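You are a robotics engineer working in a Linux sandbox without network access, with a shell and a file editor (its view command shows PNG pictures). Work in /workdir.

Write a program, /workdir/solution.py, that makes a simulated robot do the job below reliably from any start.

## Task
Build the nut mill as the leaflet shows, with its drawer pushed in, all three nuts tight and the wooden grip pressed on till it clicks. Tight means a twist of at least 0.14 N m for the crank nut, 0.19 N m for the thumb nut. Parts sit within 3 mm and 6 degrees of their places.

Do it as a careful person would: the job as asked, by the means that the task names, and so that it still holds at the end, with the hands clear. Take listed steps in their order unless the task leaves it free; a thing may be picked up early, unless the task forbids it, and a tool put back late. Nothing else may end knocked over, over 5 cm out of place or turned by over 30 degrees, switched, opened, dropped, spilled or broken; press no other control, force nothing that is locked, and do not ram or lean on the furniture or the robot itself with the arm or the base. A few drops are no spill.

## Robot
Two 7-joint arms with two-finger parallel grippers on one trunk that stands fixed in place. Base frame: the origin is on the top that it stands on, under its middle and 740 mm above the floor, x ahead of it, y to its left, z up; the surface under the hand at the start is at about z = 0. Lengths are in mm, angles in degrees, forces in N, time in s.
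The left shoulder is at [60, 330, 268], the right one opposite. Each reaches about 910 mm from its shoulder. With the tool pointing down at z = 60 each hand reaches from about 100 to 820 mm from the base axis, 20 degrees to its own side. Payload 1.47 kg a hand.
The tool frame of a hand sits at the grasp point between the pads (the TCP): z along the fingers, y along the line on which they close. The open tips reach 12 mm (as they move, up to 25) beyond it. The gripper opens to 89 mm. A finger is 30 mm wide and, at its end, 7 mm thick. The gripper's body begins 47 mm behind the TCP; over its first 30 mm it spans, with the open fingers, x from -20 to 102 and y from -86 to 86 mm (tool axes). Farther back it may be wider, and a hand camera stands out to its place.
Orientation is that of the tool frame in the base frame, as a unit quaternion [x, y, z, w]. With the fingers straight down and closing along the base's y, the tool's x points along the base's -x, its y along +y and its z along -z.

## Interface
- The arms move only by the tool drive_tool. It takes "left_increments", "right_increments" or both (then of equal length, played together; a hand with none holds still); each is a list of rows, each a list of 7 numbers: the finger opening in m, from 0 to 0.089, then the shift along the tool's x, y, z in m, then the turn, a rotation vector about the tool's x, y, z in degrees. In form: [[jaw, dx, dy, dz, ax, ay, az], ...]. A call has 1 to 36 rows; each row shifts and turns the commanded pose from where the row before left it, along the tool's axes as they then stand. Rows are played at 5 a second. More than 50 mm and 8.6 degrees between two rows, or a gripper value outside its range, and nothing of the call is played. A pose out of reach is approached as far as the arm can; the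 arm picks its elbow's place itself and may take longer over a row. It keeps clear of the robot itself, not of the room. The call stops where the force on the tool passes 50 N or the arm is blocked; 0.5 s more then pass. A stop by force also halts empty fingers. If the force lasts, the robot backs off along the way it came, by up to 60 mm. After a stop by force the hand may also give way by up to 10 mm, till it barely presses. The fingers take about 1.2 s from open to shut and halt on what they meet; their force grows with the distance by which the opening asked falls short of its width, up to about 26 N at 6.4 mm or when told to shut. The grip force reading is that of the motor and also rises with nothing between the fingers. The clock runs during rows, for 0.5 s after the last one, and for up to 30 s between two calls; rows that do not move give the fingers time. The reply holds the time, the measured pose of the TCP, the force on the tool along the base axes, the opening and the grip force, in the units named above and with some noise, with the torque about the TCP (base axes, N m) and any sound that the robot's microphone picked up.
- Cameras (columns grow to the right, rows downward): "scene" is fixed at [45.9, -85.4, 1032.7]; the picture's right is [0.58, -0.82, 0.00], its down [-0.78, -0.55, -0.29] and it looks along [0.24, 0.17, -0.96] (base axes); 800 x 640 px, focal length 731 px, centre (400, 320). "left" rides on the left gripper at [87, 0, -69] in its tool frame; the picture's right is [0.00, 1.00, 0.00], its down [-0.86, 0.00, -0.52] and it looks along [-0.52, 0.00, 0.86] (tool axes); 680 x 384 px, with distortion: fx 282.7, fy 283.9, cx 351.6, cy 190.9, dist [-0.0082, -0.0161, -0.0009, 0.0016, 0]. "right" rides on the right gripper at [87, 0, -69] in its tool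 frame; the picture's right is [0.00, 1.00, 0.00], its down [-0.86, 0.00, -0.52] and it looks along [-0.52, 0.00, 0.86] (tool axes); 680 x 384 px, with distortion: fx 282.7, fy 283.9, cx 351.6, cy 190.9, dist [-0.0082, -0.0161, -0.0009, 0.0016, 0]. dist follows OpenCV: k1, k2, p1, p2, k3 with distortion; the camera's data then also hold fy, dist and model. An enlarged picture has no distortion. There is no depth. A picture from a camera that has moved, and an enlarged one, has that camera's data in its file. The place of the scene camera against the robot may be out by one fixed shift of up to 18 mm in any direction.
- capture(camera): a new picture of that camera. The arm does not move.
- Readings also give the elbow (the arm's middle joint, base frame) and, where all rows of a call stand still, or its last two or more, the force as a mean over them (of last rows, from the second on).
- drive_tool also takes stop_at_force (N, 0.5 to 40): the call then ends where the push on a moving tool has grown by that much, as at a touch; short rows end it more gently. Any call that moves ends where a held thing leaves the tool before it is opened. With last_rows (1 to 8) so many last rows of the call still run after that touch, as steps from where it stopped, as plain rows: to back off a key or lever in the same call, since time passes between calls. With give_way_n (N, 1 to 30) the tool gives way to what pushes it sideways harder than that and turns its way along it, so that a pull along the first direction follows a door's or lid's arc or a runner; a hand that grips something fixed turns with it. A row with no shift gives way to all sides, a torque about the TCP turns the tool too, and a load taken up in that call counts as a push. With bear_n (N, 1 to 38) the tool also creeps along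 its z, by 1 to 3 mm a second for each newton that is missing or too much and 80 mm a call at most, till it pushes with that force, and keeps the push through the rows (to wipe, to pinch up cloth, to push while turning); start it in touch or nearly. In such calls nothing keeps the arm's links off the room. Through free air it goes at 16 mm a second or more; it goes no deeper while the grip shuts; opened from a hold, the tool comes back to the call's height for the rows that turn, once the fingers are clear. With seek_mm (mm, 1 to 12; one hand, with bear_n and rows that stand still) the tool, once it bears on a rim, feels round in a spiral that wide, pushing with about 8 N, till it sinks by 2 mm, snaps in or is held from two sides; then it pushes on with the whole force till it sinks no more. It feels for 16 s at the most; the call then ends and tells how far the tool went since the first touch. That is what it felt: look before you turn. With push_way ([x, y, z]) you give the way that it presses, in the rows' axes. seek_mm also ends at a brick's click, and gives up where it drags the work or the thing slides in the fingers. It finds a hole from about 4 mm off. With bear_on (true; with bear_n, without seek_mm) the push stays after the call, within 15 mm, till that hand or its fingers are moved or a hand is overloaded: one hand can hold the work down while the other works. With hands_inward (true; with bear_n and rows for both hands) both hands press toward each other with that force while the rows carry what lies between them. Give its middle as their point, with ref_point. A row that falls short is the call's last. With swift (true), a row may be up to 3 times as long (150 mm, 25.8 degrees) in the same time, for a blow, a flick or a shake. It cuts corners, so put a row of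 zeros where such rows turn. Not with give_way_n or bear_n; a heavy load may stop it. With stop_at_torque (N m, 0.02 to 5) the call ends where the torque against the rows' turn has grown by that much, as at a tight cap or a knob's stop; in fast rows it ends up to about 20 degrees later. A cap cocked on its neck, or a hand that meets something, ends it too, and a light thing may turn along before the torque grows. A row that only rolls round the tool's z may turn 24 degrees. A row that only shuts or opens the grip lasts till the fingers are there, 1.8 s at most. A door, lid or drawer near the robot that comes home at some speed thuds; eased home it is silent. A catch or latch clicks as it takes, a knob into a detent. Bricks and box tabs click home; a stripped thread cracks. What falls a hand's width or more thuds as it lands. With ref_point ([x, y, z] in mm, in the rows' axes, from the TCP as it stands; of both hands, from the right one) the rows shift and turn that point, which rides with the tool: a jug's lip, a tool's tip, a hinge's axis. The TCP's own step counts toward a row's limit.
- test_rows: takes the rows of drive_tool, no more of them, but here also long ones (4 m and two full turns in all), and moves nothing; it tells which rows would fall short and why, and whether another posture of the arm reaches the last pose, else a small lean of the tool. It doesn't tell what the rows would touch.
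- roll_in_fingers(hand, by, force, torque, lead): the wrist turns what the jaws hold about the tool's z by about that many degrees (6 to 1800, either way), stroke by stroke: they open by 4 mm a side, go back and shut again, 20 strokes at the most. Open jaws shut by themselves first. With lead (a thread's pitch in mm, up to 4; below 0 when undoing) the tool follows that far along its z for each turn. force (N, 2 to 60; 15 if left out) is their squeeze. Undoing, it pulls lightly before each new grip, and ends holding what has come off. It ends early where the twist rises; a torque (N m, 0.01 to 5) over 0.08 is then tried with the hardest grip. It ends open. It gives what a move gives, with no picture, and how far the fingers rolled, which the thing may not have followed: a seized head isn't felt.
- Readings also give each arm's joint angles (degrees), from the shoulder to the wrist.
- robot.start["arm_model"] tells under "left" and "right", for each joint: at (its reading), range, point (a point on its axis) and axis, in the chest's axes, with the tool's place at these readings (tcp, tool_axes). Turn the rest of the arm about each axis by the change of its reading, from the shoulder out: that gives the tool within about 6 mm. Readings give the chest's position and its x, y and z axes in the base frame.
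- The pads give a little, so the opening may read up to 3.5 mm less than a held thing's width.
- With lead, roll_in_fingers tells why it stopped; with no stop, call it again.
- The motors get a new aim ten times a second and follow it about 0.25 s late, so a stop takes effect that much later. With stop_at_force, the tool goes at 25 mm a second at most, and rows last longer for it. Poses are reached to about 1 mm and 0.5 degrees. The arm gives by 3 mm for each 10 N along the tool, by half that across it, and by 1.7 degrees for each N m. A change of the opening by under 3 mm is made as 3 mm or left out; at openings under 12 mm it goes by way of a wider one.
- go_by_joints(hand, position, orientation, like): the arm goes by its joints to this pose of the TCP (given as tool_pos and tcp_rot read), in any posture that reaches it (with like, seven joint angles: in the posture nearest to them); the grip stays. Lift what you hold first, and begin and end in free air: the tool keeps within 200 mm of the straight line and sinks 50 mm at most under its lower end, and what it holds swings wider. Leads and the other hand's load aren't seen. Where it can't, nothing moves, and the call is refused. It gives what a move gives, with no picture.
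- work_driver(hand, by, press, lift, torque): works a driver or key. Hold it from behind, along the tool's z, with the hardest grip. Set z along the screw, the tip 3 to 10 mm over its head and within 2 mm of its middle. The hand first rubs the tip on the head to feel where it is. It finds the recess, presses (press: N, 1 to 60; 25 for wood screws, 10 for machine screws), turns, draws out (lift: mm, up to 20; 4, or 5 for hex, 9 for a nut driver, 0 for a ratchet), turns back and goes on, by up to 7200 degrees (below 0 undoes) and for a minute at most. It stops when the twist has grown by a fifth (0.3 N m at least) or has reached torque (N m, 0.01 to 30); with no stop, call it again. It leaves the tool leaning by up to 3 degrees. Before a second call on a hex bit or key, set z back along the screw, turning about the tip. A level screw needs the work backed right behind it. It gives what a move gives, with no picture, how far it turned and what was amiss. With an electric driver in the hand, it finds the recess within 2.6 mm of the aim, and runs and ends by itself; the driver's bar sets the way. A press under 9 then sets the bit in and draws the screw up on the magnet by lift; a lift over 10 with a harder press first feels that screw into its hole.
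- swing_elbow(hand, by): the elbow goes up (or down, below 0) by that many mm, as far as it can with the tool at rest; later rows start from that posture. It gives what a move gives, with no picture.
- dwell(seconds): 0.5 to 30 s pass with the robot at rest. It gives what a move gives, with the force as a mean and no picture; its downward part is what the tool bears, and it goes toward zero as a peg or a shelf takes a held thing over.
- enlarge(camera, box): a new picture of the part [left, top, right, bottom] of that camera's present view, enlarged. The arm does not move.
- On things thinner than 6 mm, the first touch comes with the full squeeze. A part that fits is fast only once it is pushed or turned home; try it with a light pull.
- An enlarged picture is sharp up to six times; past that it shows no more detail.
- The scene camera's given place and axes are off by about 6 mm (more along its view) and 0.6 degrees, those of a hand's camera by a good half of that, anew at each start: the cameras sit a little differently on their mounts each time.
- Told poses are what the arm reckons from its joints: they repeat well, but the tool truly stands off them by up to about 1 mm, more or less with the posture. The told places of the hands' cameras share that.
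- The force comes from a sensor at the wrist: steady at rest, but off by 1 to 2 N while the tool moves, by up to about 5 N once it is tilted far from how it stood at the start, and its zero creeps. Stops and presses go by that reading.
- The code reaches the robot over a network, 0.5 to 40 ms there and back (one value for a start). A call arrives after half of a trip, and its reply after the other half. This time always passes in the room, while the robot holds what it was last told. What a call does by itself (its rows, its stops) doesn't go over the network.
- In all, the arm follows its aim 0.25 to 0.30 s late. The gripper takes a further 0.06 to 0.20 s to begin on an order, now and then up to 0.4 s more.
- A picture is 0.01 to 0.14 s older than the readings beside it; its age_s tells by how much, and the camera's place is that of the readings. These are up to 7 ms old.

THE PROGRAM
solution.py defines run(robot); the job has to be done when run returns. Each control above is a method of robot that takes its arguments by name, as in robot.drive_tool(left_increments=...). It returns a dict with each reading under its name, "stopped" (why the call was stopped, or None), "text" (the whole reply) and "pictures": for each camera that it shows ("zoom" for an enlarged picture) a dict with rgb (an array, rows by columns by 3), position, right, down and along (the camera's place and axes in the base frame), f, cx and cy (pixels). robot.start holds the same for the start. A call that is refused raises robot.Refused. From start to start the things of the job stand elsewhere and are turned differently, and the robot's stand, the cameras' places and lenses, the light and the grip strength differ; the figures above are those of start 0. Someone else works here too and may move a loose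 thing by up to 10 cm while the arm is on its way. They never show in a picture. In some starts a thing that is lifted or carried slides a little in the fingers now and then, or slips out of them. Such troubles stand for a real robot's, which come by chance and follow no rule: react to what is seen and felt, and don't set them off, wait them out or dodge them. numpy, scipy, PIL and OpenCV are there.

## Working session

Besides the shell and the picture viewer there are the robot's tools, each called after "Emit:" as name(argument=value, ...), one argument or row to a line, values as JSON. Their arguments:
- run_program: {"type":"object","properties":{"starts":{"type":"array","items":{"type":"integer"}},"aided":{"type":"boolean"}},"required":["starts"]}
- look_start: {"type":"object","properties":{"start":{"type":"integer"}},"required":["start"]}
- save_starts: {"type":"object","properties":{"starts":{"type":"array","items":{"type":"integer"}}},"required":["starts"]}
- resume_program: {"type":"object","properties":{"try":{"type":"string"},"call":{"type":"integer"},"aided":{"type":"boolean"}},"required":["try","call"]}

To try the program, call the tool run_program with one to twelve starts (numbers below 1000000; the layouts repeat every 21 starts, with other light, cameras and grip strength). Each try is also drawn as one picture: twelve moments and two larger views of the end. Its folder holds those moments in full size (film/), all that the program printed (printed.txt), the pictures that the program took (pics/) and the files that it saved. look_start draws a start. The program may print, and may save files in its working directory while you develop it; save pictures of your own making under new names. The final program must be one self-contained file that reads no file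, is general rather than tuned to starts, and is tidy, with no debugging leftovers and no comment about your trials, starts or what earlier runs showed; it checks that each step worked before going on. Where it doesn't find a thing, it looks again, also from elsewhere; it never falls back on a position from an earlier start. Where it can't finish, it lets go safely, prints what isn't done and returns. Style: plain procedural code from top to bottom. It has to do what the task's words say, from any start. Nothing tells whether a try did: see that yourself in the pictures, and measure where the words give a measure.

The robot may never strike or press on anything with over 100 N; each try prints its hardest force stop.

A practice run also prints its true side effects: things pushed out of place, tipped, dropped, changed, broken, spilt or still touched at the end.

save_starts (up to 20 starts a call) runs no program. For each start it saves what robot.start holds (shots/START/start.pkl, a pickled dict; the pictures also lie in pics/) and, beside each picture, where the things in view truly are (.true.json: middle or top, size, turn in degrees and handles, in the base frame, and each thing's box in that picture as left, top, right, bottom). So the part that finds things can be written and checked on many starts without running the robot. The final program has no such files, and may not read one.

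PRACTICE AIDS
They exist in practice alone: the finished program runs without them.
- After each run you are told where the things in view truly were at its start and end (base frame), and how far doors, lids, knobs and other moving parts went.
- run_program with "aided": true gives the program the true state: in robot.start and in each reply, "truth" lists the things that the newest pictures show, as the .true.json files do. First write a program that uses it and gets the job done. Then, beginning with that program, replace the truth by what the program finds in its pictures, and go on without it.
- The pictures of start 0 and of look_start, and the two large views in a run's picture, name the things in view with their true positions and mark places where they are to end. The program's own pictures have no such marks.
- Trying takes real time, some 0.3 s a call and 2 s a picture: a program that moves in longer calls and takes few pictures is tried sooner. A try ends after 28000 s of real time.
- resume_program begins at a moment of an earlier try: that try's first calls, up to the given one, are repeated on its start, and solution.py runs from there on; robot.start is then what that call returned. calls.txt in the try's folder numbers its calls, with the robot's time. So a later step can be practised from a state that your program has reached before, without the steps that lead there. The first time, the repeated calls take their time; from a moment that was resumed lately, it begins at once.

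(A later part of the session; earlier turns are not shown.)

```bash
cd /workdir; cat src/55_finding* src/58_survey*
```

```text
# ---------------------------------------------------------------------------------------------
# Finding things in wide views
# ---------------------------------------------------------------------------------------------

CELL = 5
LYING_TILT = {'grip': 82, 'hopper': 73, 'shaft': 96}
# Things that look much the same after half a turn, and the point that they turn about.
HALF_TURNS = {'drawer': (0, 9.8), 'crank': (37.5, 0), 'board': (0, 0)}


def half_turned(kind, pose):
    pivot = flat_pose(*HALF_TURNS[kind])
    return pose @ pivot @ turned((0, 0, 180)) @ inverse(pivot)


def stances(kind, fallen):
    """Rotations in which a part comes to rest."""
    turns = [(0, 0, 0)] + [(0, tilt, 0) for tilt in (-14, 12) if kind == 'crank']
    if kind == 'grip' or fallen and kind in (*ROUND, 'shaft'):
        turns.append((0, LYING_TILT.get(kind, 90), 0))
    elif fallen:
        turns += [(90, 0, 0), (-90, 0, 0)]
    if fallen and kind not in (*TWO_FACED, 'shaft'):
        turns.append((0, 166 if kind == 'crank' else 180, 0))
    return [spin(turn) for turn in turns]


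def level_cells(low, high, z=0):
    return np.stack(np.meshgrid(*map(np.arange, low, high, (CELL, CELL)), [z], indexing='ij'), -1)[:, :, 0]


def unexplained(work, view, margin=2.5):
    """Colours of the pixels that no known thing accounts for; the rest is -1."""
    known = [(shape_of(name), pose_of(work, name)) for name in work['things']]
    return np.where(silhouette(view, view['screens'] + known, margin), -1, colours(view).astype(np.int8))


def likely_places(kind, cells, views, images, count):
    """The cells that show the kind's colour in most views."""
    hits, seen = np.zeros((2, *cells.shape[:2]), np.float32)
    for view, image in zip(views, images):
        colour = pick_out(view, image, cells, -1)
        hits += colour == COLOUR_OF[kind]
        seen += colour >= 0
    size = np.mean((SHAPES[kind]['high'] - SHAPES[kind]['low'])[:2]) / CELL
    share = (hits / (seen + 0.5)) ** 2
    heat = cv2.GaussianBlur(share, (0, 0), 0.3 * size) - cv2.GaussianBlur(share, (0, 0), 0.8 * size)
    if size < 10:
        heat -= cv2.GaussianBlur(share, (0, 0), 1.2 * size)
    places, least = [], max(0.01, 0.1 * heat.max())
    while len(places) < count and heat.max() > least:
        row, column = np.unravel_index(heat.argmax(), heat.shape)
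        places.append(cells[row, column])
        cv2.circle(heat, (int(column), int(row)), int(0.6 * size) + 1, 0, -1)
    return places


def best_views(views, form, place, others):
    """The views that show best what may stand at the place, cut down to it."""
    reach = np.linalg.norm(form['high'] - form['low']) / 2 + 12
    box = place + np.array([(x, y, z) for x in (-reach, 0, reach) for y in (-reach, 0, reach) for z in (3, form['high'][2])])
    core, worth = (box + box.mean(0)) / 2, []
    for view in views:
        pixels, depth = project(view, core)
        shown = in_picture(view, pixels) & ~hidden(core, view['pose'][:3, 3], [*view['screens'], *others])
        worth.append(shown.mean() ** 2 * view['f'] / depth.mean())
    return [cropped(views[i], box) for i in np.argsort(worth)[::-1][:4] if worth[i] > 0.3 * max(worth)]


def colour_share(form, pose, colour, views):
    """How much of the shape's outline is filled with that colour."""
    hits = total = 0
    for view in views:
        inside = silhouette(view, [(form, pose)], -1) & ~silhouette(view, view['screens'])
        hits, total = hits + (colours(view)[inside] == colour).sum(), total + inside.sum()
    return hits / (total + 20)


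def colour_match(kind, pose, views):
    """How well the colours suit a part at that pose, from 0 to 1."""
    share = colour_share(SHAPES[kind], pose, COLOUR_OF[kind], views)
    knob = shape(SHAPES['drawer']['solids'][-1:])
    knob_seen = colour_share(knob, pose, BRASS, views) - colour_share(knob, pose, TABLE, views) if kind == 'drawer' else 1
    return min(1, (4 if kind in ('collar', 'shaft') else 2) * share) * np.clip(0.7 + 0.8 * knob_seen, 0.2, 1)


def rated(kind, form, pose, views, others, span=2):
    """The pose drawn onto the views, after its score."""
    play = np.array([3, 3, 3, 5, 5, 5]) if kind == 'crank' else 3 * LEVEL_PLAY
    pose, match = fit(form, pose, views, play, (1.5 * span, span, 2, 1.2, 0.8), others)
    return match * colour_match(kind, pose, views), pose


def try_at(work, kind, form, place, views, fallen):
    """The pose near the place in which the thing suits the views best, after its score."""
    others = things_near(work, place, None)
    views = best_views(views, form, place, others)
    size = np.linalg.norm((form['high'] - form['low'])[:2])
    grain, offers = max(1.5, size / 35), [(0, None)]
    for axes in stances(kind, fallen) if views else ():
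        yaws = range(0, 180 if kind == 'body' else 360, 8 if size > 80 else 15) if kind not in ROUND or abs(axes[2, 2]) < 0.9 else [0]
        poses = [resting(form, spin((0, 0, yaw)) @ axes, place) for yaw in yaws]
        pose = sweep(form, poses, views[:2], level_grid(8 + size / 8, grain), grain, others)[0]
        offers.append(rated(kind, form, pose, views, others, 2 * grain))
        if kind in HALF_TURNS:
            offers.append(rated(kind, form, half_turned(kind, offers[-1][1]), views, others))
        if kind in ('body', 'board'):
            offers += [rated(kind, form, find_near(form, pose, views, 26, 5, others)[0], views, others) for _, pose in offers[1:]]
    return max(offers, key=lambda offer: offer[0])


def offers_for(work, kind, form, views, images, fallen=False):
    """Poses in which such a thing may rest, after their scores."""
    low, high = work['table']
    if 'body' in work['things']:
        middle = pose_of(work, 'body')[:2, 3]
        low, high = np.maximum(low, middle - 700), np.minimum(high, middle + 700)
    height = {'body': 55, 'board': 8, 'crank': 12, 'grip': 14, 'spacer': 30}.get(kind, 0.8 * form['high'][2])
    cells = level_cells(low, high, min(height, 12) if fallen else height)
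    places = likely_places(kind, cells, views, images, 3 if np.ptp(form['edges'][:, :2]) > 80 else 10)
    return [try_at(work, kind, form, place * (1, 1, 0), views, fallen) for place in places]


def still_there(work, name, views):
    """Whether the views show the thing where it was last."""
    form, pose, others = form_of(work, name), pose_of(work, name), neighbours(work, name)
    views = best_views(views, form, middle_of(form, pose) - UP * form['high'][2] / 2, others)
    score, found = rated(kind_of(name), form, pose, views, others) if views else (0, pose)
    log('   still there', name, '%.2f' % score, gap_between(pose, found))
    if score > 0.15:
        note_pose(work, name, found, 1)
    return score > 0.15


def overlaps(work, name, pose):
    """Whether a thing at that pose would take the room of another part."""
    form = shape_of(name)
    return any(np.mean(distance_to(shape_of(other), carry(inverse(pose_of(work, other)) @ pose, surface(form))) < 2) > 0.3
               or distance_to(form, carry(inverse(pose), [middle_of(shape_of(other), pose_of(work, other))]))[0] < 0
               for other in work['things'] if other in PARTS)


def missing_part(work, kind):
    return next((name for name in PARTS if kind_of(name) == kind and name not in work['things']), None)


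def find_parts(work, views, fallen):
    """Adds the missing parts that the views show; gives the offers (score, pose, kind) that are too faint for that."""
    kinds = sorted({kind_of(name) for name in PARTS if name not in work['things']})
    images = [unexplained(work, view) for view in views] if kinds else []
    offers = [(*offer, kind) for kind in kinds for offer in offers_for(work, kind, SHAPES[kind], views, images, fallen)]
    for score, pose, kind in sorted(offers, key=lambda offer: -offer[0]):
        name = missing_part(work, kind)
        if name and score > 0.22 and not overlaps(work, name, pose):
            note_pose(work, name, pose, 2)
            log('   found', name, P(pose), '%.2f' % score)
    return [offer for offer in offers if 0.06 < offer[0] <= 0.22]


def find_stand(work, name, views):
    """Finds the mill's body or the board, with the parts that sit on it."""
    things = work['things']
    if name in things and still_there(work, name, views):
        return
    if name in things:
        group = {other: things.pop(other) for other in (*riders(work, name), name)}
    else:
        group = {part: {'on': name, 'seat': seat, 'doubt': 2} for part, seat in ON_BOARD.items() if name == 'board'}
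    form = dict(SHAPES[name], fitted=[(shape_of(part), thing['seat']) for part, thing in group.items() if part != name])
    offers = offers_for(work, name, form, views, [unexplained(work, view) for view in views])
    score, pose = max(offers, key=lambda offer: offer[0], default=(0, None))
    log('   found', name, pose is not None and P(pose), '%.2f' % score)
    if score > 0.08 or name in group:
        things.update(group)
    if score <= 0.08:
        raise RuntimeError(f'the {name} is not to be seen')
    if name == 'body' and name in group and pose[:3, 0] @ group[name]['pose'][:3, 0] < 0:
        pose = pose @ turned((0, 0, 180))
    note_pose(work, name, pose, 2)


def find_table(work, views):
    """Sets the bounds of the top that the views show; walls are taken to stand on them."""
    cells = level_cells((-100, -1000), (1000, 1200))
    blue = sum(pick_out(view, colours(view), cells, -1) == TABLE for view in views) > 0
    blue = cv2.morphologyEx(blue.astype(np.uint8), cv2.MORPH_OPEN, np.ones((7, 7)))
    labels, sizes = cv2.connectedComponentsWithStats(blue)[1:3]
    points = cells[np.isin(labels, 1 + np.flatnonzero(sizes[1:, 4] > 400))][:, :2]
    arms = np.vstack([arm_cloud(work, hand) for hand in HANDS])
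    low, high = (arms[:, :2] - arms[:, 3:] + 10).min(0), (arms[:, :2] + arms[:, 3:] - 10).max(0)
    points = np.vstack([points, (points[0, 0], low[1]), high])
    work['table'] = np.array([points.min(0), points.max(0)])


def find_leaflets(work, views):
    form, (near, far) = SHAPES['leaflet'], work['table']
    shifts = np.array([(x, y, 0) for x in np.arange(far[0] - 150, far[0] - 60, 6) for y in np.arange(near[1], far[1], 6)])
    inner, outer = form['edges'][::4, :3] * (0.94, 0.95, 0.9) + (0, 0, 12), form['edges'][::4, :3] * (1.1, 1.05, 1)
    for name in ('leaflet 1', 'leaflet 2'):
        scores = np.zeros(len(shifts))
        for view in views:
            a, b = (pick_out(view, colours(view), shifts[:, None] + points, -1) for points in (inner, outer))
            scores += ((a == PALE) & (b == TABLE)).sum(1) - (a == TABLE).sum(1)
        place = shifts[scores.argmax()]
        near_views = [cropped(view, corners(form, pose_at(place), 20)) for view in views]
        pose, match = fit(form, pose_at(place), near_views, 10 * LEVEL_PLAY, (12, 6, 3, 2))
        log('   leaflet', P(pose), match, scores.max())
        if match > 0.12 and scores.max() > 20:
            note_pose(work, name, pose, 3)
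        shifts = shifts[np.abs(shifts[:, 1] - place[1]) > 400]


def find_clutter(work, views):
    """Points on whatever else stands on the table: what several views show in front of it, and none as bare."""
    (x0, y0), (x1, y1) = work['table']
    top, images = shape([block(x0 + 15, x1 - 15, y0 + 15, y1 - 15, 0, 0)]), []
    for view in views:
        rows, columns = np.indices(view['rgb'].shape[:2])[:, ::4, ::4]
        inside = buried(top, onto_level(view, np.dstack([columns, rows])).reshape(-1, 3), -0.1).reshape(rows.shape)
        shadows = (colours(view) == DARK) & (unexplained(work, view, 14) < 0)
        images.append((unexplained(work, view, 4) > TABLE) & ~shadows & (cv2.resize(np.uint8(inside), view['rgb'].shape[1::-1]) > 0))
    cells = level_cells(*work['table'])
    height = np.zeros(cells.shape[:2], np.float32)
    for z in range(3, 125, 8):
        votes, spots = np.zeros(height.size), np.arange(height.size)
        for view, image in zip(views, images):
            points = cells.reshape(-1, 3)[spots] + (0, 0, z)
            votes[spots] += pick_out(view, image, points, False)
            bare = pick_out(view, colours(view), points, -1) == TABLE
            votes[spots[bare]], spots = 0, spots[~bare]
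        solid = cv2.morphologyEx(np.uint8(votes >= (2 if z < 90 else 3)).reshape(height.shape), cv2.MORPH_OPEN, np.ones((2, 2)))
        height[solid > 0] = z + 5
    work['height'] = height
    lowest = cv2.erode(height, np.ones((3, 3)))
    work['clutter'] = np.array([(*cells[i, j, :2], z, 4) for i, j in np.argwhere(height)
                                for z in np.arange(height[i, j], lowest[i, j] - 1, -8)]).reshape(-1, 4)
# ---------------------------------------------------------------------------------------------
# Surveying the table
# ---------------------------------------------------------------------------------------------

# Where the left hand looks from (x, y, heading, pitch); the right one mirrors them.
STATIONS = ((400, 100, -34, 0), (420, 100, -34, 40), (450, 330, 0, 40), (400, 560, 25, 30), (340, 520, 25, 0), (390, 330, 0, 0))


def begin(robot):
    """All that the program knows, as it stands at the start."""
    start = robot.start
    work = {'robot': robot, 'readings': start, 'things': {}, 'heard': '', 'surveys': 0, 'tried': set(), 'builder': None,
            'clutter': np.zeros((0, 4)), 'kept free': np.zeros((0, 4)), 'table': None,
            'jaw': {}, 'shoulder': {}, 'ranges': {}, 'mount': {}, 'lens': {}, 'light': {}}
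    note_pose(work, 'mast', np.eye(4))
    for hand, base in zip(HANDS, ('arm base 1', 'arm base 2')):
        tool, picture = tool_pose(work, hand), start['pictures'][hand]
        axes = camera_axes(picture)
        work['jaw'][hand] = WIDEST
        work['shoulder'][hand] = np.add(start['chest position'], start['arm_model'][hand]['point'][0])
        work['ranges'][hand] = np.array(start['arm_model'][hand]['range'])
        work['mount'][hand] = pose_at(axes=tool[:3, :3].T @ axes)
        work['lens'][hand] = pose_at(axes.T @ (picture['position'] - tool[:3, 3]))
        work['light'][hand] = light_in(picture['rgb'])
        note_pose(work, base, flat_pose(*work['shoulder'][hand][:2]), 9)
    return work


def tour(work):
    """Wide views of the whole table, from somewhat different places each time."""
    views, dice = [], np.random.default_rng(work['surveys'])
    if work['table'] is None:
        views = [look_wide(work, hand) for hand in HANDS]
        find_table(work, views)
    else:
        for hand in HANDS:
            park(work, hand)
    for hand in HANDS[::-1]:
        if not held_by(work, hand):
            work['jaw'][hand] = WIDEST
        for place in STATIONS:
            change = dice.uniform(-1, 1, 4) * (40, 60, 25, 10) * (work['surveys'] > 0)
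            if travel(work, hand, station(hand, *(place + change))):
                views.append(look_wide(work, hand))
        park(work, hand)
    work['surveys'] += 1
    return views


def go_to_see(work, hand, points, heading, place):
    """Turns the camera toward the heading, at a place that is told from the points' top and turns with it."""
    top, cloud = np.append(points[:, :2].mean(0), points[:, 2].max()), obstacles(work)
    poses = [pose_at(top + spin((0, 0, heading)) @ place + higher * UP, tool_axes(heading)) for higher in (0, 60, 120)]
    return any(awkwardness(work, hand, pose, work['jaw'][hand], cloud) < 5 and travel(work, hand, pose) for pose in poses)


def look_from(work, hand, name, heading, place):
    box = corners(shape_of(name), pose_of(work, name), 8)
    return look(work, hand, box) if go_to_see(work, hand, box, heading, place) else None


def fly_round(work, hand):
    """Views of the mill from above, with the camera on different sides and at two heights."""
    out = bearing(pose_of(work, 'body')[:3, 3] - work['shoulder'][hand])
    places = ((-40, 0, 50), (0, 40, 110), (-60, -30, 50), (0, -40, 110), (20, 0, 50))
    views = [look_from(work, hand, 'body', out + roll, place) for roll, place in zip((-140, -70, 0, 70, 140), places)]
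    return [view for view in views if view]


def find_front(work, hand):
    """Turns the body's axes so that the side with the slot, which bears bright letters, is at -y."""
    pose, turn = pose_of(work, 'body'), yaw_of(tool_pose(work, hand))
    sides = [(side, yaw_of(pose) + 90 * side + aside) for aside in (0, 25, -25, 50, -50) for side in (-1, 1)]
    for side, heading in sorted(sides[:2], key=lambda option: abs(wrap(option[1] - turn))) + sides[2:]:
        view = look_from(work, hand, 'body', heading, (105, 0, 40))
        if view:
            letters = np.stack(np.meshgrid(np.r_[-65:-35, 35:65], [54 * side], np.r_[24:37], indexing='ij'), -1)[:, 0]
            red = sample(view['rgb'], project(view, carry(pose, letters))[0])[..., 0] / view['light'][0] + 0.02
            contrast = np.percentile(red, 93) / np.percentile(red, 30)
            log('   front', side, contrast)
            if (contrast > 1.9) == (side > 0):
                note_pose(work, 'body', pose @ turned((0, 0, 180)))
            return
    raise RuntimeError('neither side of the mill can be looked at')


def set_up(work, views):
    """Chooses the hand that builds, and calibrates both cameras."""
    mill = pose_of(work, 'body')[:3, 3]
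    builder = min(HANDS, key=lambda hand: np.linalg.norm(mill - work['shoulder'][hand]))
    find_leaflets(work, views)
    calibrate(work, builder, ['body', 'board'], views + fly_round(work, builder))
    calibrate(work, other_hand(builder), ['body', 'board'], views)
    find_leaflets(work, views)
    find_front(work, builder)
    work['builder'] = builder
    log('   lens', *(work['lens'][h][:3, 3] for h in HANDS), 'body', P(pose_of(work, 'body')), 'table', work['table'].ravel())


def seen_from_near(work, name):
    """Whether a hand's camera, brought near, shows the part where it is thought to be."""
    box = corners(shape_of(name), pose_of(work, name))
    for hand in sorted(HANDS, key=lambda hand: np.linalg.norm(box[0] - work['shoulder'][hand])):
        out = bearing(box[0] - work['shoulder'][hand])
        park(work, other_hand(hand))
        for roll, ahead in ((0, -30), (100, -30), (-100, -30), (0, 100)):
            if go_to_see(work, hand, box, out + roll, (ahead, 0, 70)):
                return measure(work, hand, name, 8, 10, 0.33)
    return False


def check_offers(work, offers):
    """Looks closely at the best few faint offers for each part that is missing."""
    checked = []
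    for _, pose, kind in sorted(offers, key=lambda offer: -offer[0]):
        name = missing_part(work, kind)
        if name and checked.count(name) < 3 and not overlaps(work, name, pose):
            checked.append(name)
            note_pose(work, name, pose, 4)
            if not seen_from_near(work, name):
                del work['things'][name]


def survey(work):
    """Looks the whole table over and brings all that is known of it up to date."""
    views = tour(work)
    if not work['builder']:
        find_table(work, views)
    find_stand(work, 'body', views)
    find_stand(work, 'board', views)
    if not work['builder']:
        set_up(work, views)
    for name in loose_parts(work) + riders(work, 'board'):
        if not still_there(work, name, views):
            del work['things'][name]
    offers = find_parts(work, views, False) + find_parts(work, views, True)
    find_clutter(work, views)
    if any(missing_part(work, kind) for _, _, kind in offers):
        check_offers(work, offers)
        find_clutter(work, views)
```

```bash
cd /workdir; cat dev/l.sh; cat dev/ed.py; cat dev/lint.py; cat dev/dry.py; cat dev/build.py; ls runs | tail -30
```

```text
#!/bin/bash
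# l.sh RUN 'start pattern' lines [width]
grep -v '^ *File\|~~\|\^\^\|no route\|refused\|CHECKPOINT' /workdir/runs/$1/log.txt | grep -m1 -A$3 "$2" | cut -c1-${4:-170}
import re,glob
def sub(old,new,count=1):
    hits=[f for f in glob.glob('/workdir/src/*.py') if old in open(f).read()]
    assert len(hits)==1,(hits,old[:60])
    s=open(hits[0]).read(); assert count==0 or s.count(old)==count,(s.count(old),old[:60]); open(hits[0],'w').write(s.replace(old,new))
def fn(name,new):
    """replace a top-level function (or delete with '')"""
    hits=[f for f in glob.glob('/workdir/src/*.py') if re.search(r'^def %s\('%name,open(f).read(),re.M)]
    assert len(hits)==1,(hits,name)
    s=open(hits[0]).read(); m=re.search(r'^def %s\(.*?(?=^\S|\Z)'%name,s,re.M|re.S)
    m=re.compile(r'^def %s\([^\n]*\n(?:(?:[ \t][^\n]*)?\n)*'%name,re.M).search(s)
    new=new.strip('\n'); tail=s[m.end():]
    open(hits[0],'w').write(s[:m.start()]+(new+('\n\n\n' if tail else '\n') if new else '')+tail)
import ast,glob,builtins
src=''.join(open(f).read() for f in sorted(glob.glob('/workdir/src/[0-9]*.py'))); t=ast.parse(src)
top=set(dir(builtins))|{'log','show','P','checkpoint','truth_of','traceback'}; defs=[]
def stores(n): 
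    s={x.id for x in ast.walk(n) if isinstance(x,ast.Name) and isinstance(x.ctx,ast.Store)}|{x.arg for x in ast.walk(n) if isinstance(x,ast.arg)}|{x.name for x in ast.walk(n) if isinstance(x,(ast.FunctionDef,ast.ExceptHandler))}
    return s|{(a.asname or a.name) for x in ast.walk(n) if isinstance(x,(ast.Import,ast.ImportFrom)) for a in x.names}
for n in t.body:
    new={n.name} if isinstance(n,ast.FunctionDef) else stores(n); top|=new
    if isinstance(n,ast.FunctionDef) or isinstance(n,ast.Assign): defs+=[x for x in new if x.isupper() or isinstance(n,ast.FunctionDef)]
used=[x.id for x in ast.walk(t) if isinstance(x,ast.Name) and isinstance(x.ctx,ast.Load)]
for n in t.body:
    loc=stores(n)
    for x in ast.walk(n):
        if isinstance(x,ast.Name) and x.id not in top|loc: print('undefined',x.id,getattr(n,'name',''))
    if isinstance(n,ast.FunctionDef):
        for x in loc&set(defs)-{n.name}: print('shadows',x,'in',n.name)
print('unused',[d for d in defs if d not in used and d!='run'],'dups',{d for d in defs if defs.count(d)>1},'lines',src.count('\n'))
"""dry.py run tag [seed] : runs the planning with a fake robot and perfect sight"""
exec(open('/workdir/dev/rig.py').read())
OUT=[]
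def log(*a): OUT.append(' '.join(map(str,a)))
def checkpoint(work,tag):
    if tag.startswith('mishap'):
        d = {k: v for k, v in work.items() if k != 'robot'}
        pics = {h: dict(p, rgb=p['rgb'].shape) for h, p in work['robot'].start['pictures'].items()}
        os.makedirs('/workdir/runs/dry/state',exist_ok=True); pickle.dump((d,pics),open('/workdir/runs/dry/state/%s.pkl'%TAG,'wb'))
class Fake:
    class Refused(Exception): pass
    def __init__(s,work):
        s.w=work; s.start=work['robot'].start; s.j={h:joints_of(work,h) for h in HANDS}; s.o={h:opening_of(work,h) for h in HANDS}; s.t=0; s.n=0
    def reply(s,text='',stopped=None):
        r=dict(text=text,stopped=stopped,time=s.t)
        for h in HANDS:
            p=arm_at(s.w,h,[s.j[h]])[0][0]
            r.update({h+'_tool_pos':p[:3,3],h+'_tcp_rot':Rotation.from_matrix(p[:3,:3]).as_quat(),h+'_opening':s.o[h],h+'_joint angles':s.j[h],h+'_wrist_force':0,h+'_elbow':arm_at(s.w,h,[s.j[h]])[1][0][0,:3]})
        return r
    def play(s,h,rows):
        p=arm_at(s.w,h,[s.j[h]])[0][0]; ps=[]
        for r in rows: p=p@pose_at(np.array(r[1:4])*1000,spin(r[4:])); ps.append(p)
        js=followed(s.w,h,s.j[h],ps+ps[-1:]); lo,hi=s.w['ranges'][h].T
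        return js,((js>=lo-1)&(js<=hi+1)).all() and np.abs(arm_at(s.w,h,js[-1:])[0][0]-p).max()<1
    def drive_tool(s,**k):
        h='left' if 'left_increments' in k else 'right'; rows=k[h+'_increments']; js,ok=s.play(h,rows)
        for r in rows: assert np.linalg.norm(r[1:4])<=.05 and np.linalg.norm(r[4:])<=8.6 and 0<=r[0]<=.089
        if not ok: log('!! limit',h,js[0],js[-1])
        s.j[h]=js[-1]; s.t+=.5+.2*len(rows); n=held_by(s.w,h); jaw=rows[-1][0]*1000
        s.o[h]=max(jaw,min(gape_for(n,hold_on(s.w,n))-9,85)) if n else jaw
        return s.reply('heard: snap' if k.get('stop_at_force',0)==16 else '')
    def test_rows(s,**k):
        h='left' if 'left_increments' in k else 'right'
        return dict(text='every row is in reach' if s.play(h,k[h+'_increments'])[1] else 'short')
    def go_by_joints(s,hand,position,like,orientation):
        s.t+=.5+np.abs(np.array(like)-s.j[hand]).max()/45; s.j[hand]=np.array(like); return s.reply()
    def roll_in_fingers(s,hand,by,lead,torque):
        s.drive_tool(**{hand+'_increments':[[.038,0,0,lead/2400/20,0,0,by/20]]*20}); s.n+=1
        g=wall_gaps(s.w,hand,s.j[hand],[])[0]
        if g<8: log('!! roll near wall',g)
        return s.reply(stopped='rose to the torque' if s.n%2==0 else None)
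def measure(work,hand,name,*a): note_pose(work,name,pose_of(work,name)); return True
def note_held(*a): pass
def has_slid(*a): return False
def aim(*a): pass
def seen_seated(work,hand,name,seat): return seat
def survey(work): pass
def look(*a): return None
_turn=turn_crank; TURN=[0]
def turn_crank(work,turn): TURN[0]=turn; log('turn',turn); _turn(work,turn)
def find_crank(work):
    hand=work['builder']; hub = pose_of(work, 'crank')[:3, 3]
    out, circle = bearing(hub - work['shoulder'][hand]), hub + rim(95, 20)[:, :3]
    if not any(go_to_see(work, hand, circle, out + roll, (-50, 0, 80)) for roll in (0, 100, -100)): raise RuntimeError('cannot see crank')
    turn=flat_pose(*hub,TURN[0])@inverse(flat_pose(*hub,0)); TURN[0]=0
    for n in ('crank','grip'):
        if built(work,n): note_pose(work,n,turn@pose_of(work,n))
if __name__=='__main__':
    RUN,CK=sys.argv[1:3]; TAG=RUN
    work=restore(None,RUN,CK); work.setdefault('tried',set())
    for b in ('arm base 1','arm base 2'): work['things'][b]['doubt']=9
    work['robot']=Fake(work); work['readings']=work['robot'].reply()
    done=next(i for i,n in enumerate([*PARTS,None]) if n is None or not built(work,n))
    miss=[n for n in PARTS if n not in work['things']]
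    attempt(work,make_safe); tries=0; slow=[]
    while done<len(STEPS) and tries<2:
        t=time.process_time(); ok=attempt(work,STEPS[done][1]); t=time.process_time()-t
        if t>15: slow.append('%s %.0f'%(STEPS[done][0][12:],t))
        if ok: done+=1; tries=0
        else: tries+=1; attempt(work,make_safe)
    for h in HANDS: attempt(work,park,h)
    os.makedirs('/workdir/dev/dry',exist_ok=True); open('/workdir/dev/dry/%s.txt'%RUN,'w').write('\n'.join(OUT)+'\n')
    print(RUN,'OK' if done==len(STEPS) else 'FAILED '+STEPS[done][0],'missing',miss,'sim %.0f cpu %.0f'%(work['robot'].t,time.process_time()),'moved',[l.split()[3] for l in OUT if 'set down' in l and l[0]=='#'],'drags',sum('dragged' in l for l in OUT),'noroute',sum('no route' in l for l in OUT),'slow',slow,[l[:90] for l in OUT if l.startswith(('!!','   WALL'))][:3])
"""build.py [out] : src -> one clean file"""
import glob,re,sys,ast
parts=[]
for f in sorted(glob.glob('/workdir/src/[0-9]*.py')):
    lines=[l for l in open(f).read().strip('\n').split('\n') if not re.match(r"\s*(log\(|show\(|checkpoint\(|if .*: log\(|work\['height'\] =)",l)]
    parts.append('\n'.join(lines).replace(' as refusal:',':'))
s='\n\n\n'.join(parts)+'\n'
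t=ast.parse(s)
for fn in ast.walk(t):
    if isinstance(fn,ast.FunctionDef):
        st={n.id for n in ast.walk(fn) if isinstance(n,ast.Name) and isinstance(n.ctx,ast.Store)}|{a.arg for a in fn.args.args}
        ld={n.id for n in ast.walk(fn) if isinstance(n,ast.Name) and isinstance(n.ctx,ast.Load)}
        if st-ld-{'_'}: print('unused in',fn.name,st-ld-{'_'})
for w in ('log(','show(','checkpoint','truth','traceback',"'calls'",' P('): 
    for l in s.split('\n'):
        if re.search(r'(?<![\w.])'+re.escape(w.strip()),l): print('left:',l)
open(sys.argv[1] if len(sys.argv)>1 else '/workdir/dev/final.py','w').write(s); print(s.count('\n'),'lines; longest',max(map(len,s.split('\n'))))
035_start15
035_start16
035_start2
035_start3
036_start0
037_start10
038_start22
038_start25
038_start26
038_start27
038_start28
038_start29
038_start30
039_start32
039_start33
039_start34
039_start35
039_start38
039_start39
039_start40
040_start42
040_start44
040_start45
040_start51
040_start52
040_start53
040_start57
040_start58
041_start58
dry
```

```bash
cd /workdir; for s in 42 53 58; do echo == $s; grep -n -A14 'STEP grip' runs/040_start$s/log.txt | cut -c1-200 | head -5; grep -n -E 'pressed|snap|seated grip|down grip|crank \[' runs/040_start$s/log.txt | cut -c1-200 | head -14; done
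```

```text
== 42
228:STEP grip 762 MB 286
229-   crank [352.2  51.2 156.6] y-84.7 t0.1 0.58
230-   measure grip [ 149.8 -310.4    9.4] y7.4 t82.0 moved [-0.6  0.1 -0. ] -2.7 score ['0.52']
231-#774 gripped grip t1411 [ 176.8 -306.9   33. ] h8 F [1.1, -0.2, -0.9] op 26.0 cpu117
232-   held grip [0.  0.2 0. ] 0.85
15:   found crank [ 168.9 -186.7   -1. ] y95.5 t0.4 0.60
190:   measure crank [ 168.5 -186.7   -0.7] y95.2 t0.5 moved [-0.4  0.   0.3] -0.3 score ['0.79']
192:   held crank [ 0.   0.1 -0. ] 0.35
196:   slid? crank [ 0. -0. -0.] [-0. -0.  0.] 0.68 [ 0. -0.  0.] [-0.1  0.   0. ] 0.68 true [ 0.2 -0.4 -2. ]
198:   seated crank [-0.4 -0.1 -2.9] tilt 1.5 0.39 1.00
201:   crank [352.2  52.6 156.6] y-81.1 t6.0 0.49
229:   crank [352.2  51.2 156.6] y-84.7 t0.1 0.58
234:#789 set down grip short -0.5 t1427 [ 271.2 -168.3   29.8] h-59 F [0.7, -0.5, -0.8] op 26.0 cpu119
241:#817 down grip short -0.1 t1457 [360.5 -25.4 213.6] h-10 F [0.9, 0.2, 1.6] op 26.0 cpu121
242:   seated grip [-0.1 -0.5 -0.7] tilt 0.0 0.47 1.00
245:   #824 drive_tool: heard: snap
247:#824 pressed 24.1 t1467 [362.3 -28.4 227.1] h-45 F [0.1, 1.4, 3.6] op 0.0 cpu121
250:   crank [351.3  52.9 158. ] y-84.5 t6.0 0.58
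252:   crank [352.8  51.4 158. ] y-56.9 t6.0 0.46
== 53
334:STEP grip 1072 MB 290
335-   crank [400.3  71.2 157.2] y-86.9 t0.1 0.62
336-   measure grip [ 294.4 -196.2    9.4] y-113.7 t82.0 moved [-0.1 -0.7 -0. ] 0.2 score ['0.67']
337-#1091 gripped grip t1916 [ 284.6 -219.1   28.3] h-114 F [0.0, 0.0, 0.2] op 25.6 cpu173
338-   held grip [ 0.1 -0.1  0. ] 0.49
15:   found crank [ 177.7 -221.3   -0.9] y-106.1 t0.6 0.72
243:   measure crank [ 179.2 -220.7    0.1] y-106.2 t0.3 moved [ 0.9 -0.5  0.6] 0.2 score ['0.81']
245:   held crank [ 0.1 -0.1  0. ] 0.69
266:   slid? crank [-0.   0.1  0.1] [-0.   0.1 -0. ] 0.81 [0.1 0.1 0. ] [-0.2  0.2 -0. ] 0.81 true [-0.9 -0.4  0.1]
267:   slid? crank [0.  0.1 0.1] [-0.   0.1 -0. ] 0.73 [0.2 0.  0. ] [-0.4  0.   0. ] 0.76 true [-0.5 -0.   0.4]
280:   measure crank [ 245.2 -143.3    0.1] y90.4 t0.2 moved [ 0.7 -1.3  0. ] -0.0 score ['0.80']
282:   held crank [ 0.1 -0.1  0. ] 0.67
285:   slid? crank [0. 0. 0.] [-0.  -0.  -0.1] 0.70 [-0.1  0.   0.1] [-0.  -0.1 -0.1] 0.70 true [-1.3 -0.7 -0.1]
287:   seated crank [-0.9 -0.2 -2.4] tilt 1.3 0.36 1.00
290:   crank [400.1  72.7 157.2] y-83.7 t6.0 0.55
335:   crank [400.3  71.2 157.2] y-86.9 t0.1 0.62
342:#1104 down grip short -1.9 t1931 [400.3 -21.9 195.3] h81 F [-0.4, 0.0, 0.3] op 25.6 cpu174
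343:   seated grip [-1.   0.2  2. ] tilt 0.0 0.41 1.00
346:   #1115 drive_tool: heard: snap
== 58
289:STEP grip 1007 MB 290
290-   crank [370.2 348.1 156.5] y-147.1 t0.5 0.71
291-   measure grip [229.3 -44.6   9.4] y-124.3 t82.0 moved [-0.8  0.3 -0. ] 0.6 score ['0.59']
292-#1019 gripped grip t1704 [215.6 -65.   28.9] h-124 F [-0.5, -1.5, -0.2] op 25.5 cpu210
293-   held grip [ 0.1 -0.   0. ] 0.52
12:   found crank [518.3 -62.7  -0.7] y177.0 t0.9 0.64
247:   measure crank [518.6 -62.6  -0.2] y176.7 t0.9 moved [-0.1 -0.7 -0.8] -0.4 score ['0.74']
249:   held crank [-0.1 -0.1 -0. ] 0.64
250:   slid? crank [-0.  -0.1 -0. ] [ 0.  0. -0.] 0.78 [-0.  -0.1 -0. ] [ 0.1 -0.   0. ] 0.79 true [-0.2 -0.1 -1.1]
252:   measure crank [319.1  35.1  -0. ] y-179.3 t0.2 moved [ 1.6  0.1 -0. ] 0.7 score ['0.77']
254:   held crank [-0.  -0.1  0. ] 0.60
257:   slid? crank [-0.  0.  0.] [ 0.   0.  -0.1] 0.72 [-0.2  0.   0.4] [ 0.1 -0.4 -0.1] 0.72 true [-0.1  0.3  0.3]
259:   seated crank [ 0.2 -0.4 -3. ] tilt 2.1 0.39 1.00
262:   crank [370.2 348.2 156.5] y-144.6 t6.2 0.55
290:   crank [370.2 348.1 156.5] y-147.1 t0.5 0.71
297:#1036 down grip short -2.5 t1724 [305.3 290.6 194.5] h93 F [-1.5, -2.0, 1.3] op 25.5 cpu212
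298:   seated grip [-0.9 -0.2  0.6] tilt 0.0 0.41 1.00
302:#1047 pressed 26.8 t1739 [305.6 305.3 229.8] h0 F [-1.9, -2.9, 3.7] op 0.0 cpu213
304:#1051 pressed 33.3 t1745 [306.1 304.7 228.3] h0 F [-1.0, -1.7, 4.2] op 0.0 cpu213
```

```bash
cd /workdir; sed -n 289,330p runs/040_start58/log.txt | cut -c1-260; echo; sed -n 228,256p runs/040_start42/log.txt | cut -c1-260; echo; sed -n 334,360p runs/040_start53/log.txt | cut -c1-260; ls runs/040_start58
```

```text
STEP grip 1007 MB 290
   crank [370.2 348.1 156.5] y-147.1 t0.5 0.71
   measure grip [229.3 -44.6   9.4] y-124.3 t82.0 moved [-0.8  0.3 -0. ] 0.6 score ['0.59']
#1019 gripped grip t1704 [215.6 -65.   28.9] h-124 F [-0.5, -1.5, -0.2] op 25.5 cpu210
   held grip [ 0.1 -0.   0. ] 0.52
   peek [39.8 -0.3 -5.2]
   aim pin [368.6 347.1 158. ] y-147.1 t0.0 moved [-1.6 -1.  -0. ] 0.0 0.75
   slid? grip [-0.1  0.  -0.1] [0. 0. 0.] 0.69 [-0.1  0.  -0.2] [ 0.  -0.   0.1] 0.69 true [-0.1 -0.2  0.3]
#1036 down grip short -2.5 t1724 [305.3 290.6 194.5] h93 F [-1.5, -2.0, 1.3] op 25.5 cpu212
   seated grip [-0.9 -0.2  0.6] tilt 0.0 0.41 1.00
CHECKPOINT step14 call 1039
STEP press_grip 1039 MB 290
   #1047 drive_tool: stopped in row 10 (left hand): the force on the tool changed by as much as was asked; the commanded pose now lies on the row's line, as far along as the tool got
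#1047 pressed 26.8 t1739 [305.6 305.3 229.8] h0 F [-1.9, -2.9, 3.7] op 0.0 cpu213
   #1051 drive_tool: stopped in row 10 (left hand): the force on the tool changed by as much as was asked; the commanded pose now lies on the row's line, as far along as the tool got
#1051 pressed 33.3 t1745 [306.1 304.7 228.3] h0 F [-1.0, -1.7, 4.2] op 0.0 cpu213
   #1055 drive_tool: stopped in row 11 (left hand): the force on the tool changed by as much as was asked; the commanded pose now lies on the row's line, as far along as the tool got
#1055 pressed 41.0 t1750 [304.5 304.2 228. ] h-0 F [-2.1, -2.9, 5.3] op 0.0 cpu214
MISHAP the grip does not click
CHECKPOINT mishap1056 call 1056
STEP make_safe 1056 MB 290
STEP survey 1056 MB 290
   still there body 0.35 1.0394451567274579
   still there board 0.48 0.3249799468104484
STEP press_grip 1137 MB 290
   #1141 drive_tool: stopped in row 10 (left hand): the force on the tool changed by as much as was asked; the commanded pose now lies on the row's line, as far along as the tool got
#1141 pressed 25.5 t1804 [305.2 303.6 228.5] h-0 F [-0.7, -2.0, 3.3] op 0.0 cpu224
   #1145 drive_tool: stopped in row 10 (left hand): the force on the tool changed by as much as was asked; the commanded pose now lies on the row's line, as far along as the tool got
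#1145 pressed 32.6 t1810 [305.3 304.2 227.6] h-0 F [-0.8, -2.1, 4.0] op 0.0 cpu224
   #1149 drive_tool: stopped in row 11 (left hand): the force on the tool changed by as much as was asked; the commanded pose now lies on the row's line, as far along as the tool got
#1149 pressed 40.2 t1815 [306.1 303.7 227.2] h0 F [-1.3, -2.9, 5.2] op 0.0 cpu224
MISHAP the grip does not click
CHECKPOINT mishap1150 call 1150
STEP make_safe 1150 MB 290
STEP survey 1150 MB 290
   still there body 0.32 0.18591327495188073
   still there board 0.63 0.6674923739185742
STEP press_grip 1228 MB 290
   #1232 drive_tool: stopped in row 10 (left hand): the force on the tool changed by as much as was asked; the commanded pose now lies on the row's line, as far along as the tool got
#1232 pressed 25.1 t1868 [305.6 304.5 228.1] h0 F [-1.2, -2.1, 3.5] op 0.0 cpu234
   #1236 drive_tool: stopped in row 10 (left hand): the force on the tool changed by as much as was asked; the commanded pose now lies on the row's line, as far along as the tool got
#1236 pressed 32.6 t1873 [305.8 304.1 227.6] h0 F [-0.9, -1.9, 4.1] op 0.0 cpu234

STEP grip 762 MB 286
   crank [352.2  51.2 156.6] y-84.7 t0.1 0.58
   measure grip [ 149.8 -310.4    9.4] y7.4 t82.0 moved [-0.6  0.1 -0. ] -2.7 score ['0.52']
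#774 gripped grip t1411 [ 176.8 -306.9   33. ] h8 F [1.1, -0.2, -0.9] op 26.0 cpu117
   held grip [0.  0.2 0. ] 0.85
   slid? grip [ 0. -0.  0.] [-0. -0. -0.] 0.74 [ 1. -0.  2.] [-0.  6. -0.] 0.74 true [ 0.4 -1.   0.4]
#789 set down grip short -0.5 t1427 [ 271.2 -168.3   29.8] h-59 F [0.7, -0.5, -0.8] op 26.0 cpu119
   measure grip [ 281.1 -186.5   -0. ] y-60.0 t0.0 moved [ 1.1 -1.5 -0. ] 0.0 score ['0.59']
#802 gripped grip t1443 [ 281.2 -186.5   43.9] h-60 F [0.9, -0.4, -0.7] op 26.0 cpu120
   held grip [0.1 0.1 0. ] 0.36
   peek [-60.5  -0.3  -6.2]
   aim pin [352.9  49.9 158. ] y-84.7 t0.0 moved [ 0.7 -1.2 -0. ] 0.0 0.90
   slid? grip [ 0.   0.  -0.1] [ 0. -0. -0.] 0.82 [ 0.5  0.1 -0.5] [-0.3 -0.3  0. ] 0.84 true [-0.7 -0.5 -0. ]
#817 down grip short -0.1 t1457 [360.5 -25.4 213.6] h-10 F [0.9, 0.2, 1.6] op 26.0 cpu121
   seated grip [-0.1 -0.5 -0.7] tilt 0.0 0.47 1.00
CHECKPOINT step14 call 820
STEP press_grip 820 MB 286
   #824 drive_tool: heard: snap
   #824 drive_tool: stopped in row 11 (left hand): the force on the tool changed by as much as was asked; the commanded pose now lies on the row's line, as far along as the tool got
#824 pressed 24.1 t1467 [362.3 -28.4 227.1] h-45 F [0.1, 1.4, 3.6] op 0.0 cpu121
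CHECKPOINT step15 call 825
STEP point_crank 825 MB 286
   crank [351.3  52.9 158. ] y-84.5 t6.0 0.58
#835 turned 29 None t1484 [394.5  -9.1 213.1] h-45 F [0.7, -0.7, -1.0] op 26.0 cpu124
   crank [352.8  51.4 158. ] y-56.9 t6.0 0.46
CHECKPOINT step16 call 839
STEP make_safe 839 MB 286
STEP park 839 MB 286
   no route left [320. 560. 300.] y40.0 t180.0

STEP grip 1072 MB 290
   crank [400.3  71.2 157.2] y-86.9 t0.1 0.62
   measure grip [ 294.4 -196.2    9.4] y-113.7 t82.0 moved [-0.1 -0.7 -0. ] 0.2 score ['0.67']
#1091 gripped grip t1916 [ 284.6 -219.1   28.3] h-114 F [0.0, 0.0, 0.2] op 25.6 cpu173
   held grip [ 0.1 -0.1  0. ] 0.49
   peek [39.3 -0.5 -5.7]
   aim pin [399.7  69.  158. ] y-86.9 t0.0 moved [-0.6 -2.3 -0. ] -0.0 0.76
   slid? grip [-0.  -0.  -0.1] [-0. -0. -0.] 0.72 [ 0.2  0.  -0.4] [-0.  -0.1 -0.1] 0.74 true [-0.6  0.1  0.1]
#1104 down grip short -1.9 t1931 [400.3 -21.9 195.3] h81 F [-0.4, 0.0, 0.3] op 25.6 cpu174
   seated grip [-1.   0.2  2. ] tilt 0.0 0.41 1.00
CHECKPOINT step14 call 1107
STEP press_grip 1107 MB 290
   #1115 drive_tool: heard: snap
   #1115 drive_tool: stopped in row 11 (left hand): the force on the tool changed by as much as was asked; the commanded pose now lies on the row's line, as far along as the tool got
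#1115 pressed 24.2 t1947 [405.8  -9.7 227.2] h-45 F [-0.8, 0.7, 4.4] op 0.0 cpu175
CHECKPOINT step15 call 1116
STEP point_crank 1116 MB 290
   crank [399.8  67.5 157.9] y-87.2 t6.1 0.58
#1124 turned -68 None t1966 [330.   34.9 213.1] h-45 F [-2.2, -2.3, 1.3] op 25.6 cpu178
   crank [398.2  70.6 157.9] y-147.8 t0.0 0.24
#1133 turned -7 None t1980 [329.3  38.  212.9] h-45 F [-0.4, -0.6, 0.1] op 25.6 cpu180
   crank [396.6  70.8 158. ] y-153.2 t0.0 0.42
CHECKPOINT step16 call 1137
STEP make_safe 1137 MB 290
STEP park 1137 MB 290
   no route left [320. 560. 300.] y40.0 t180.0
STEP park 1138 MB 290
calls.txt
film
film.png
log.txt
pics
printed.txt
solution.py
state
views
```

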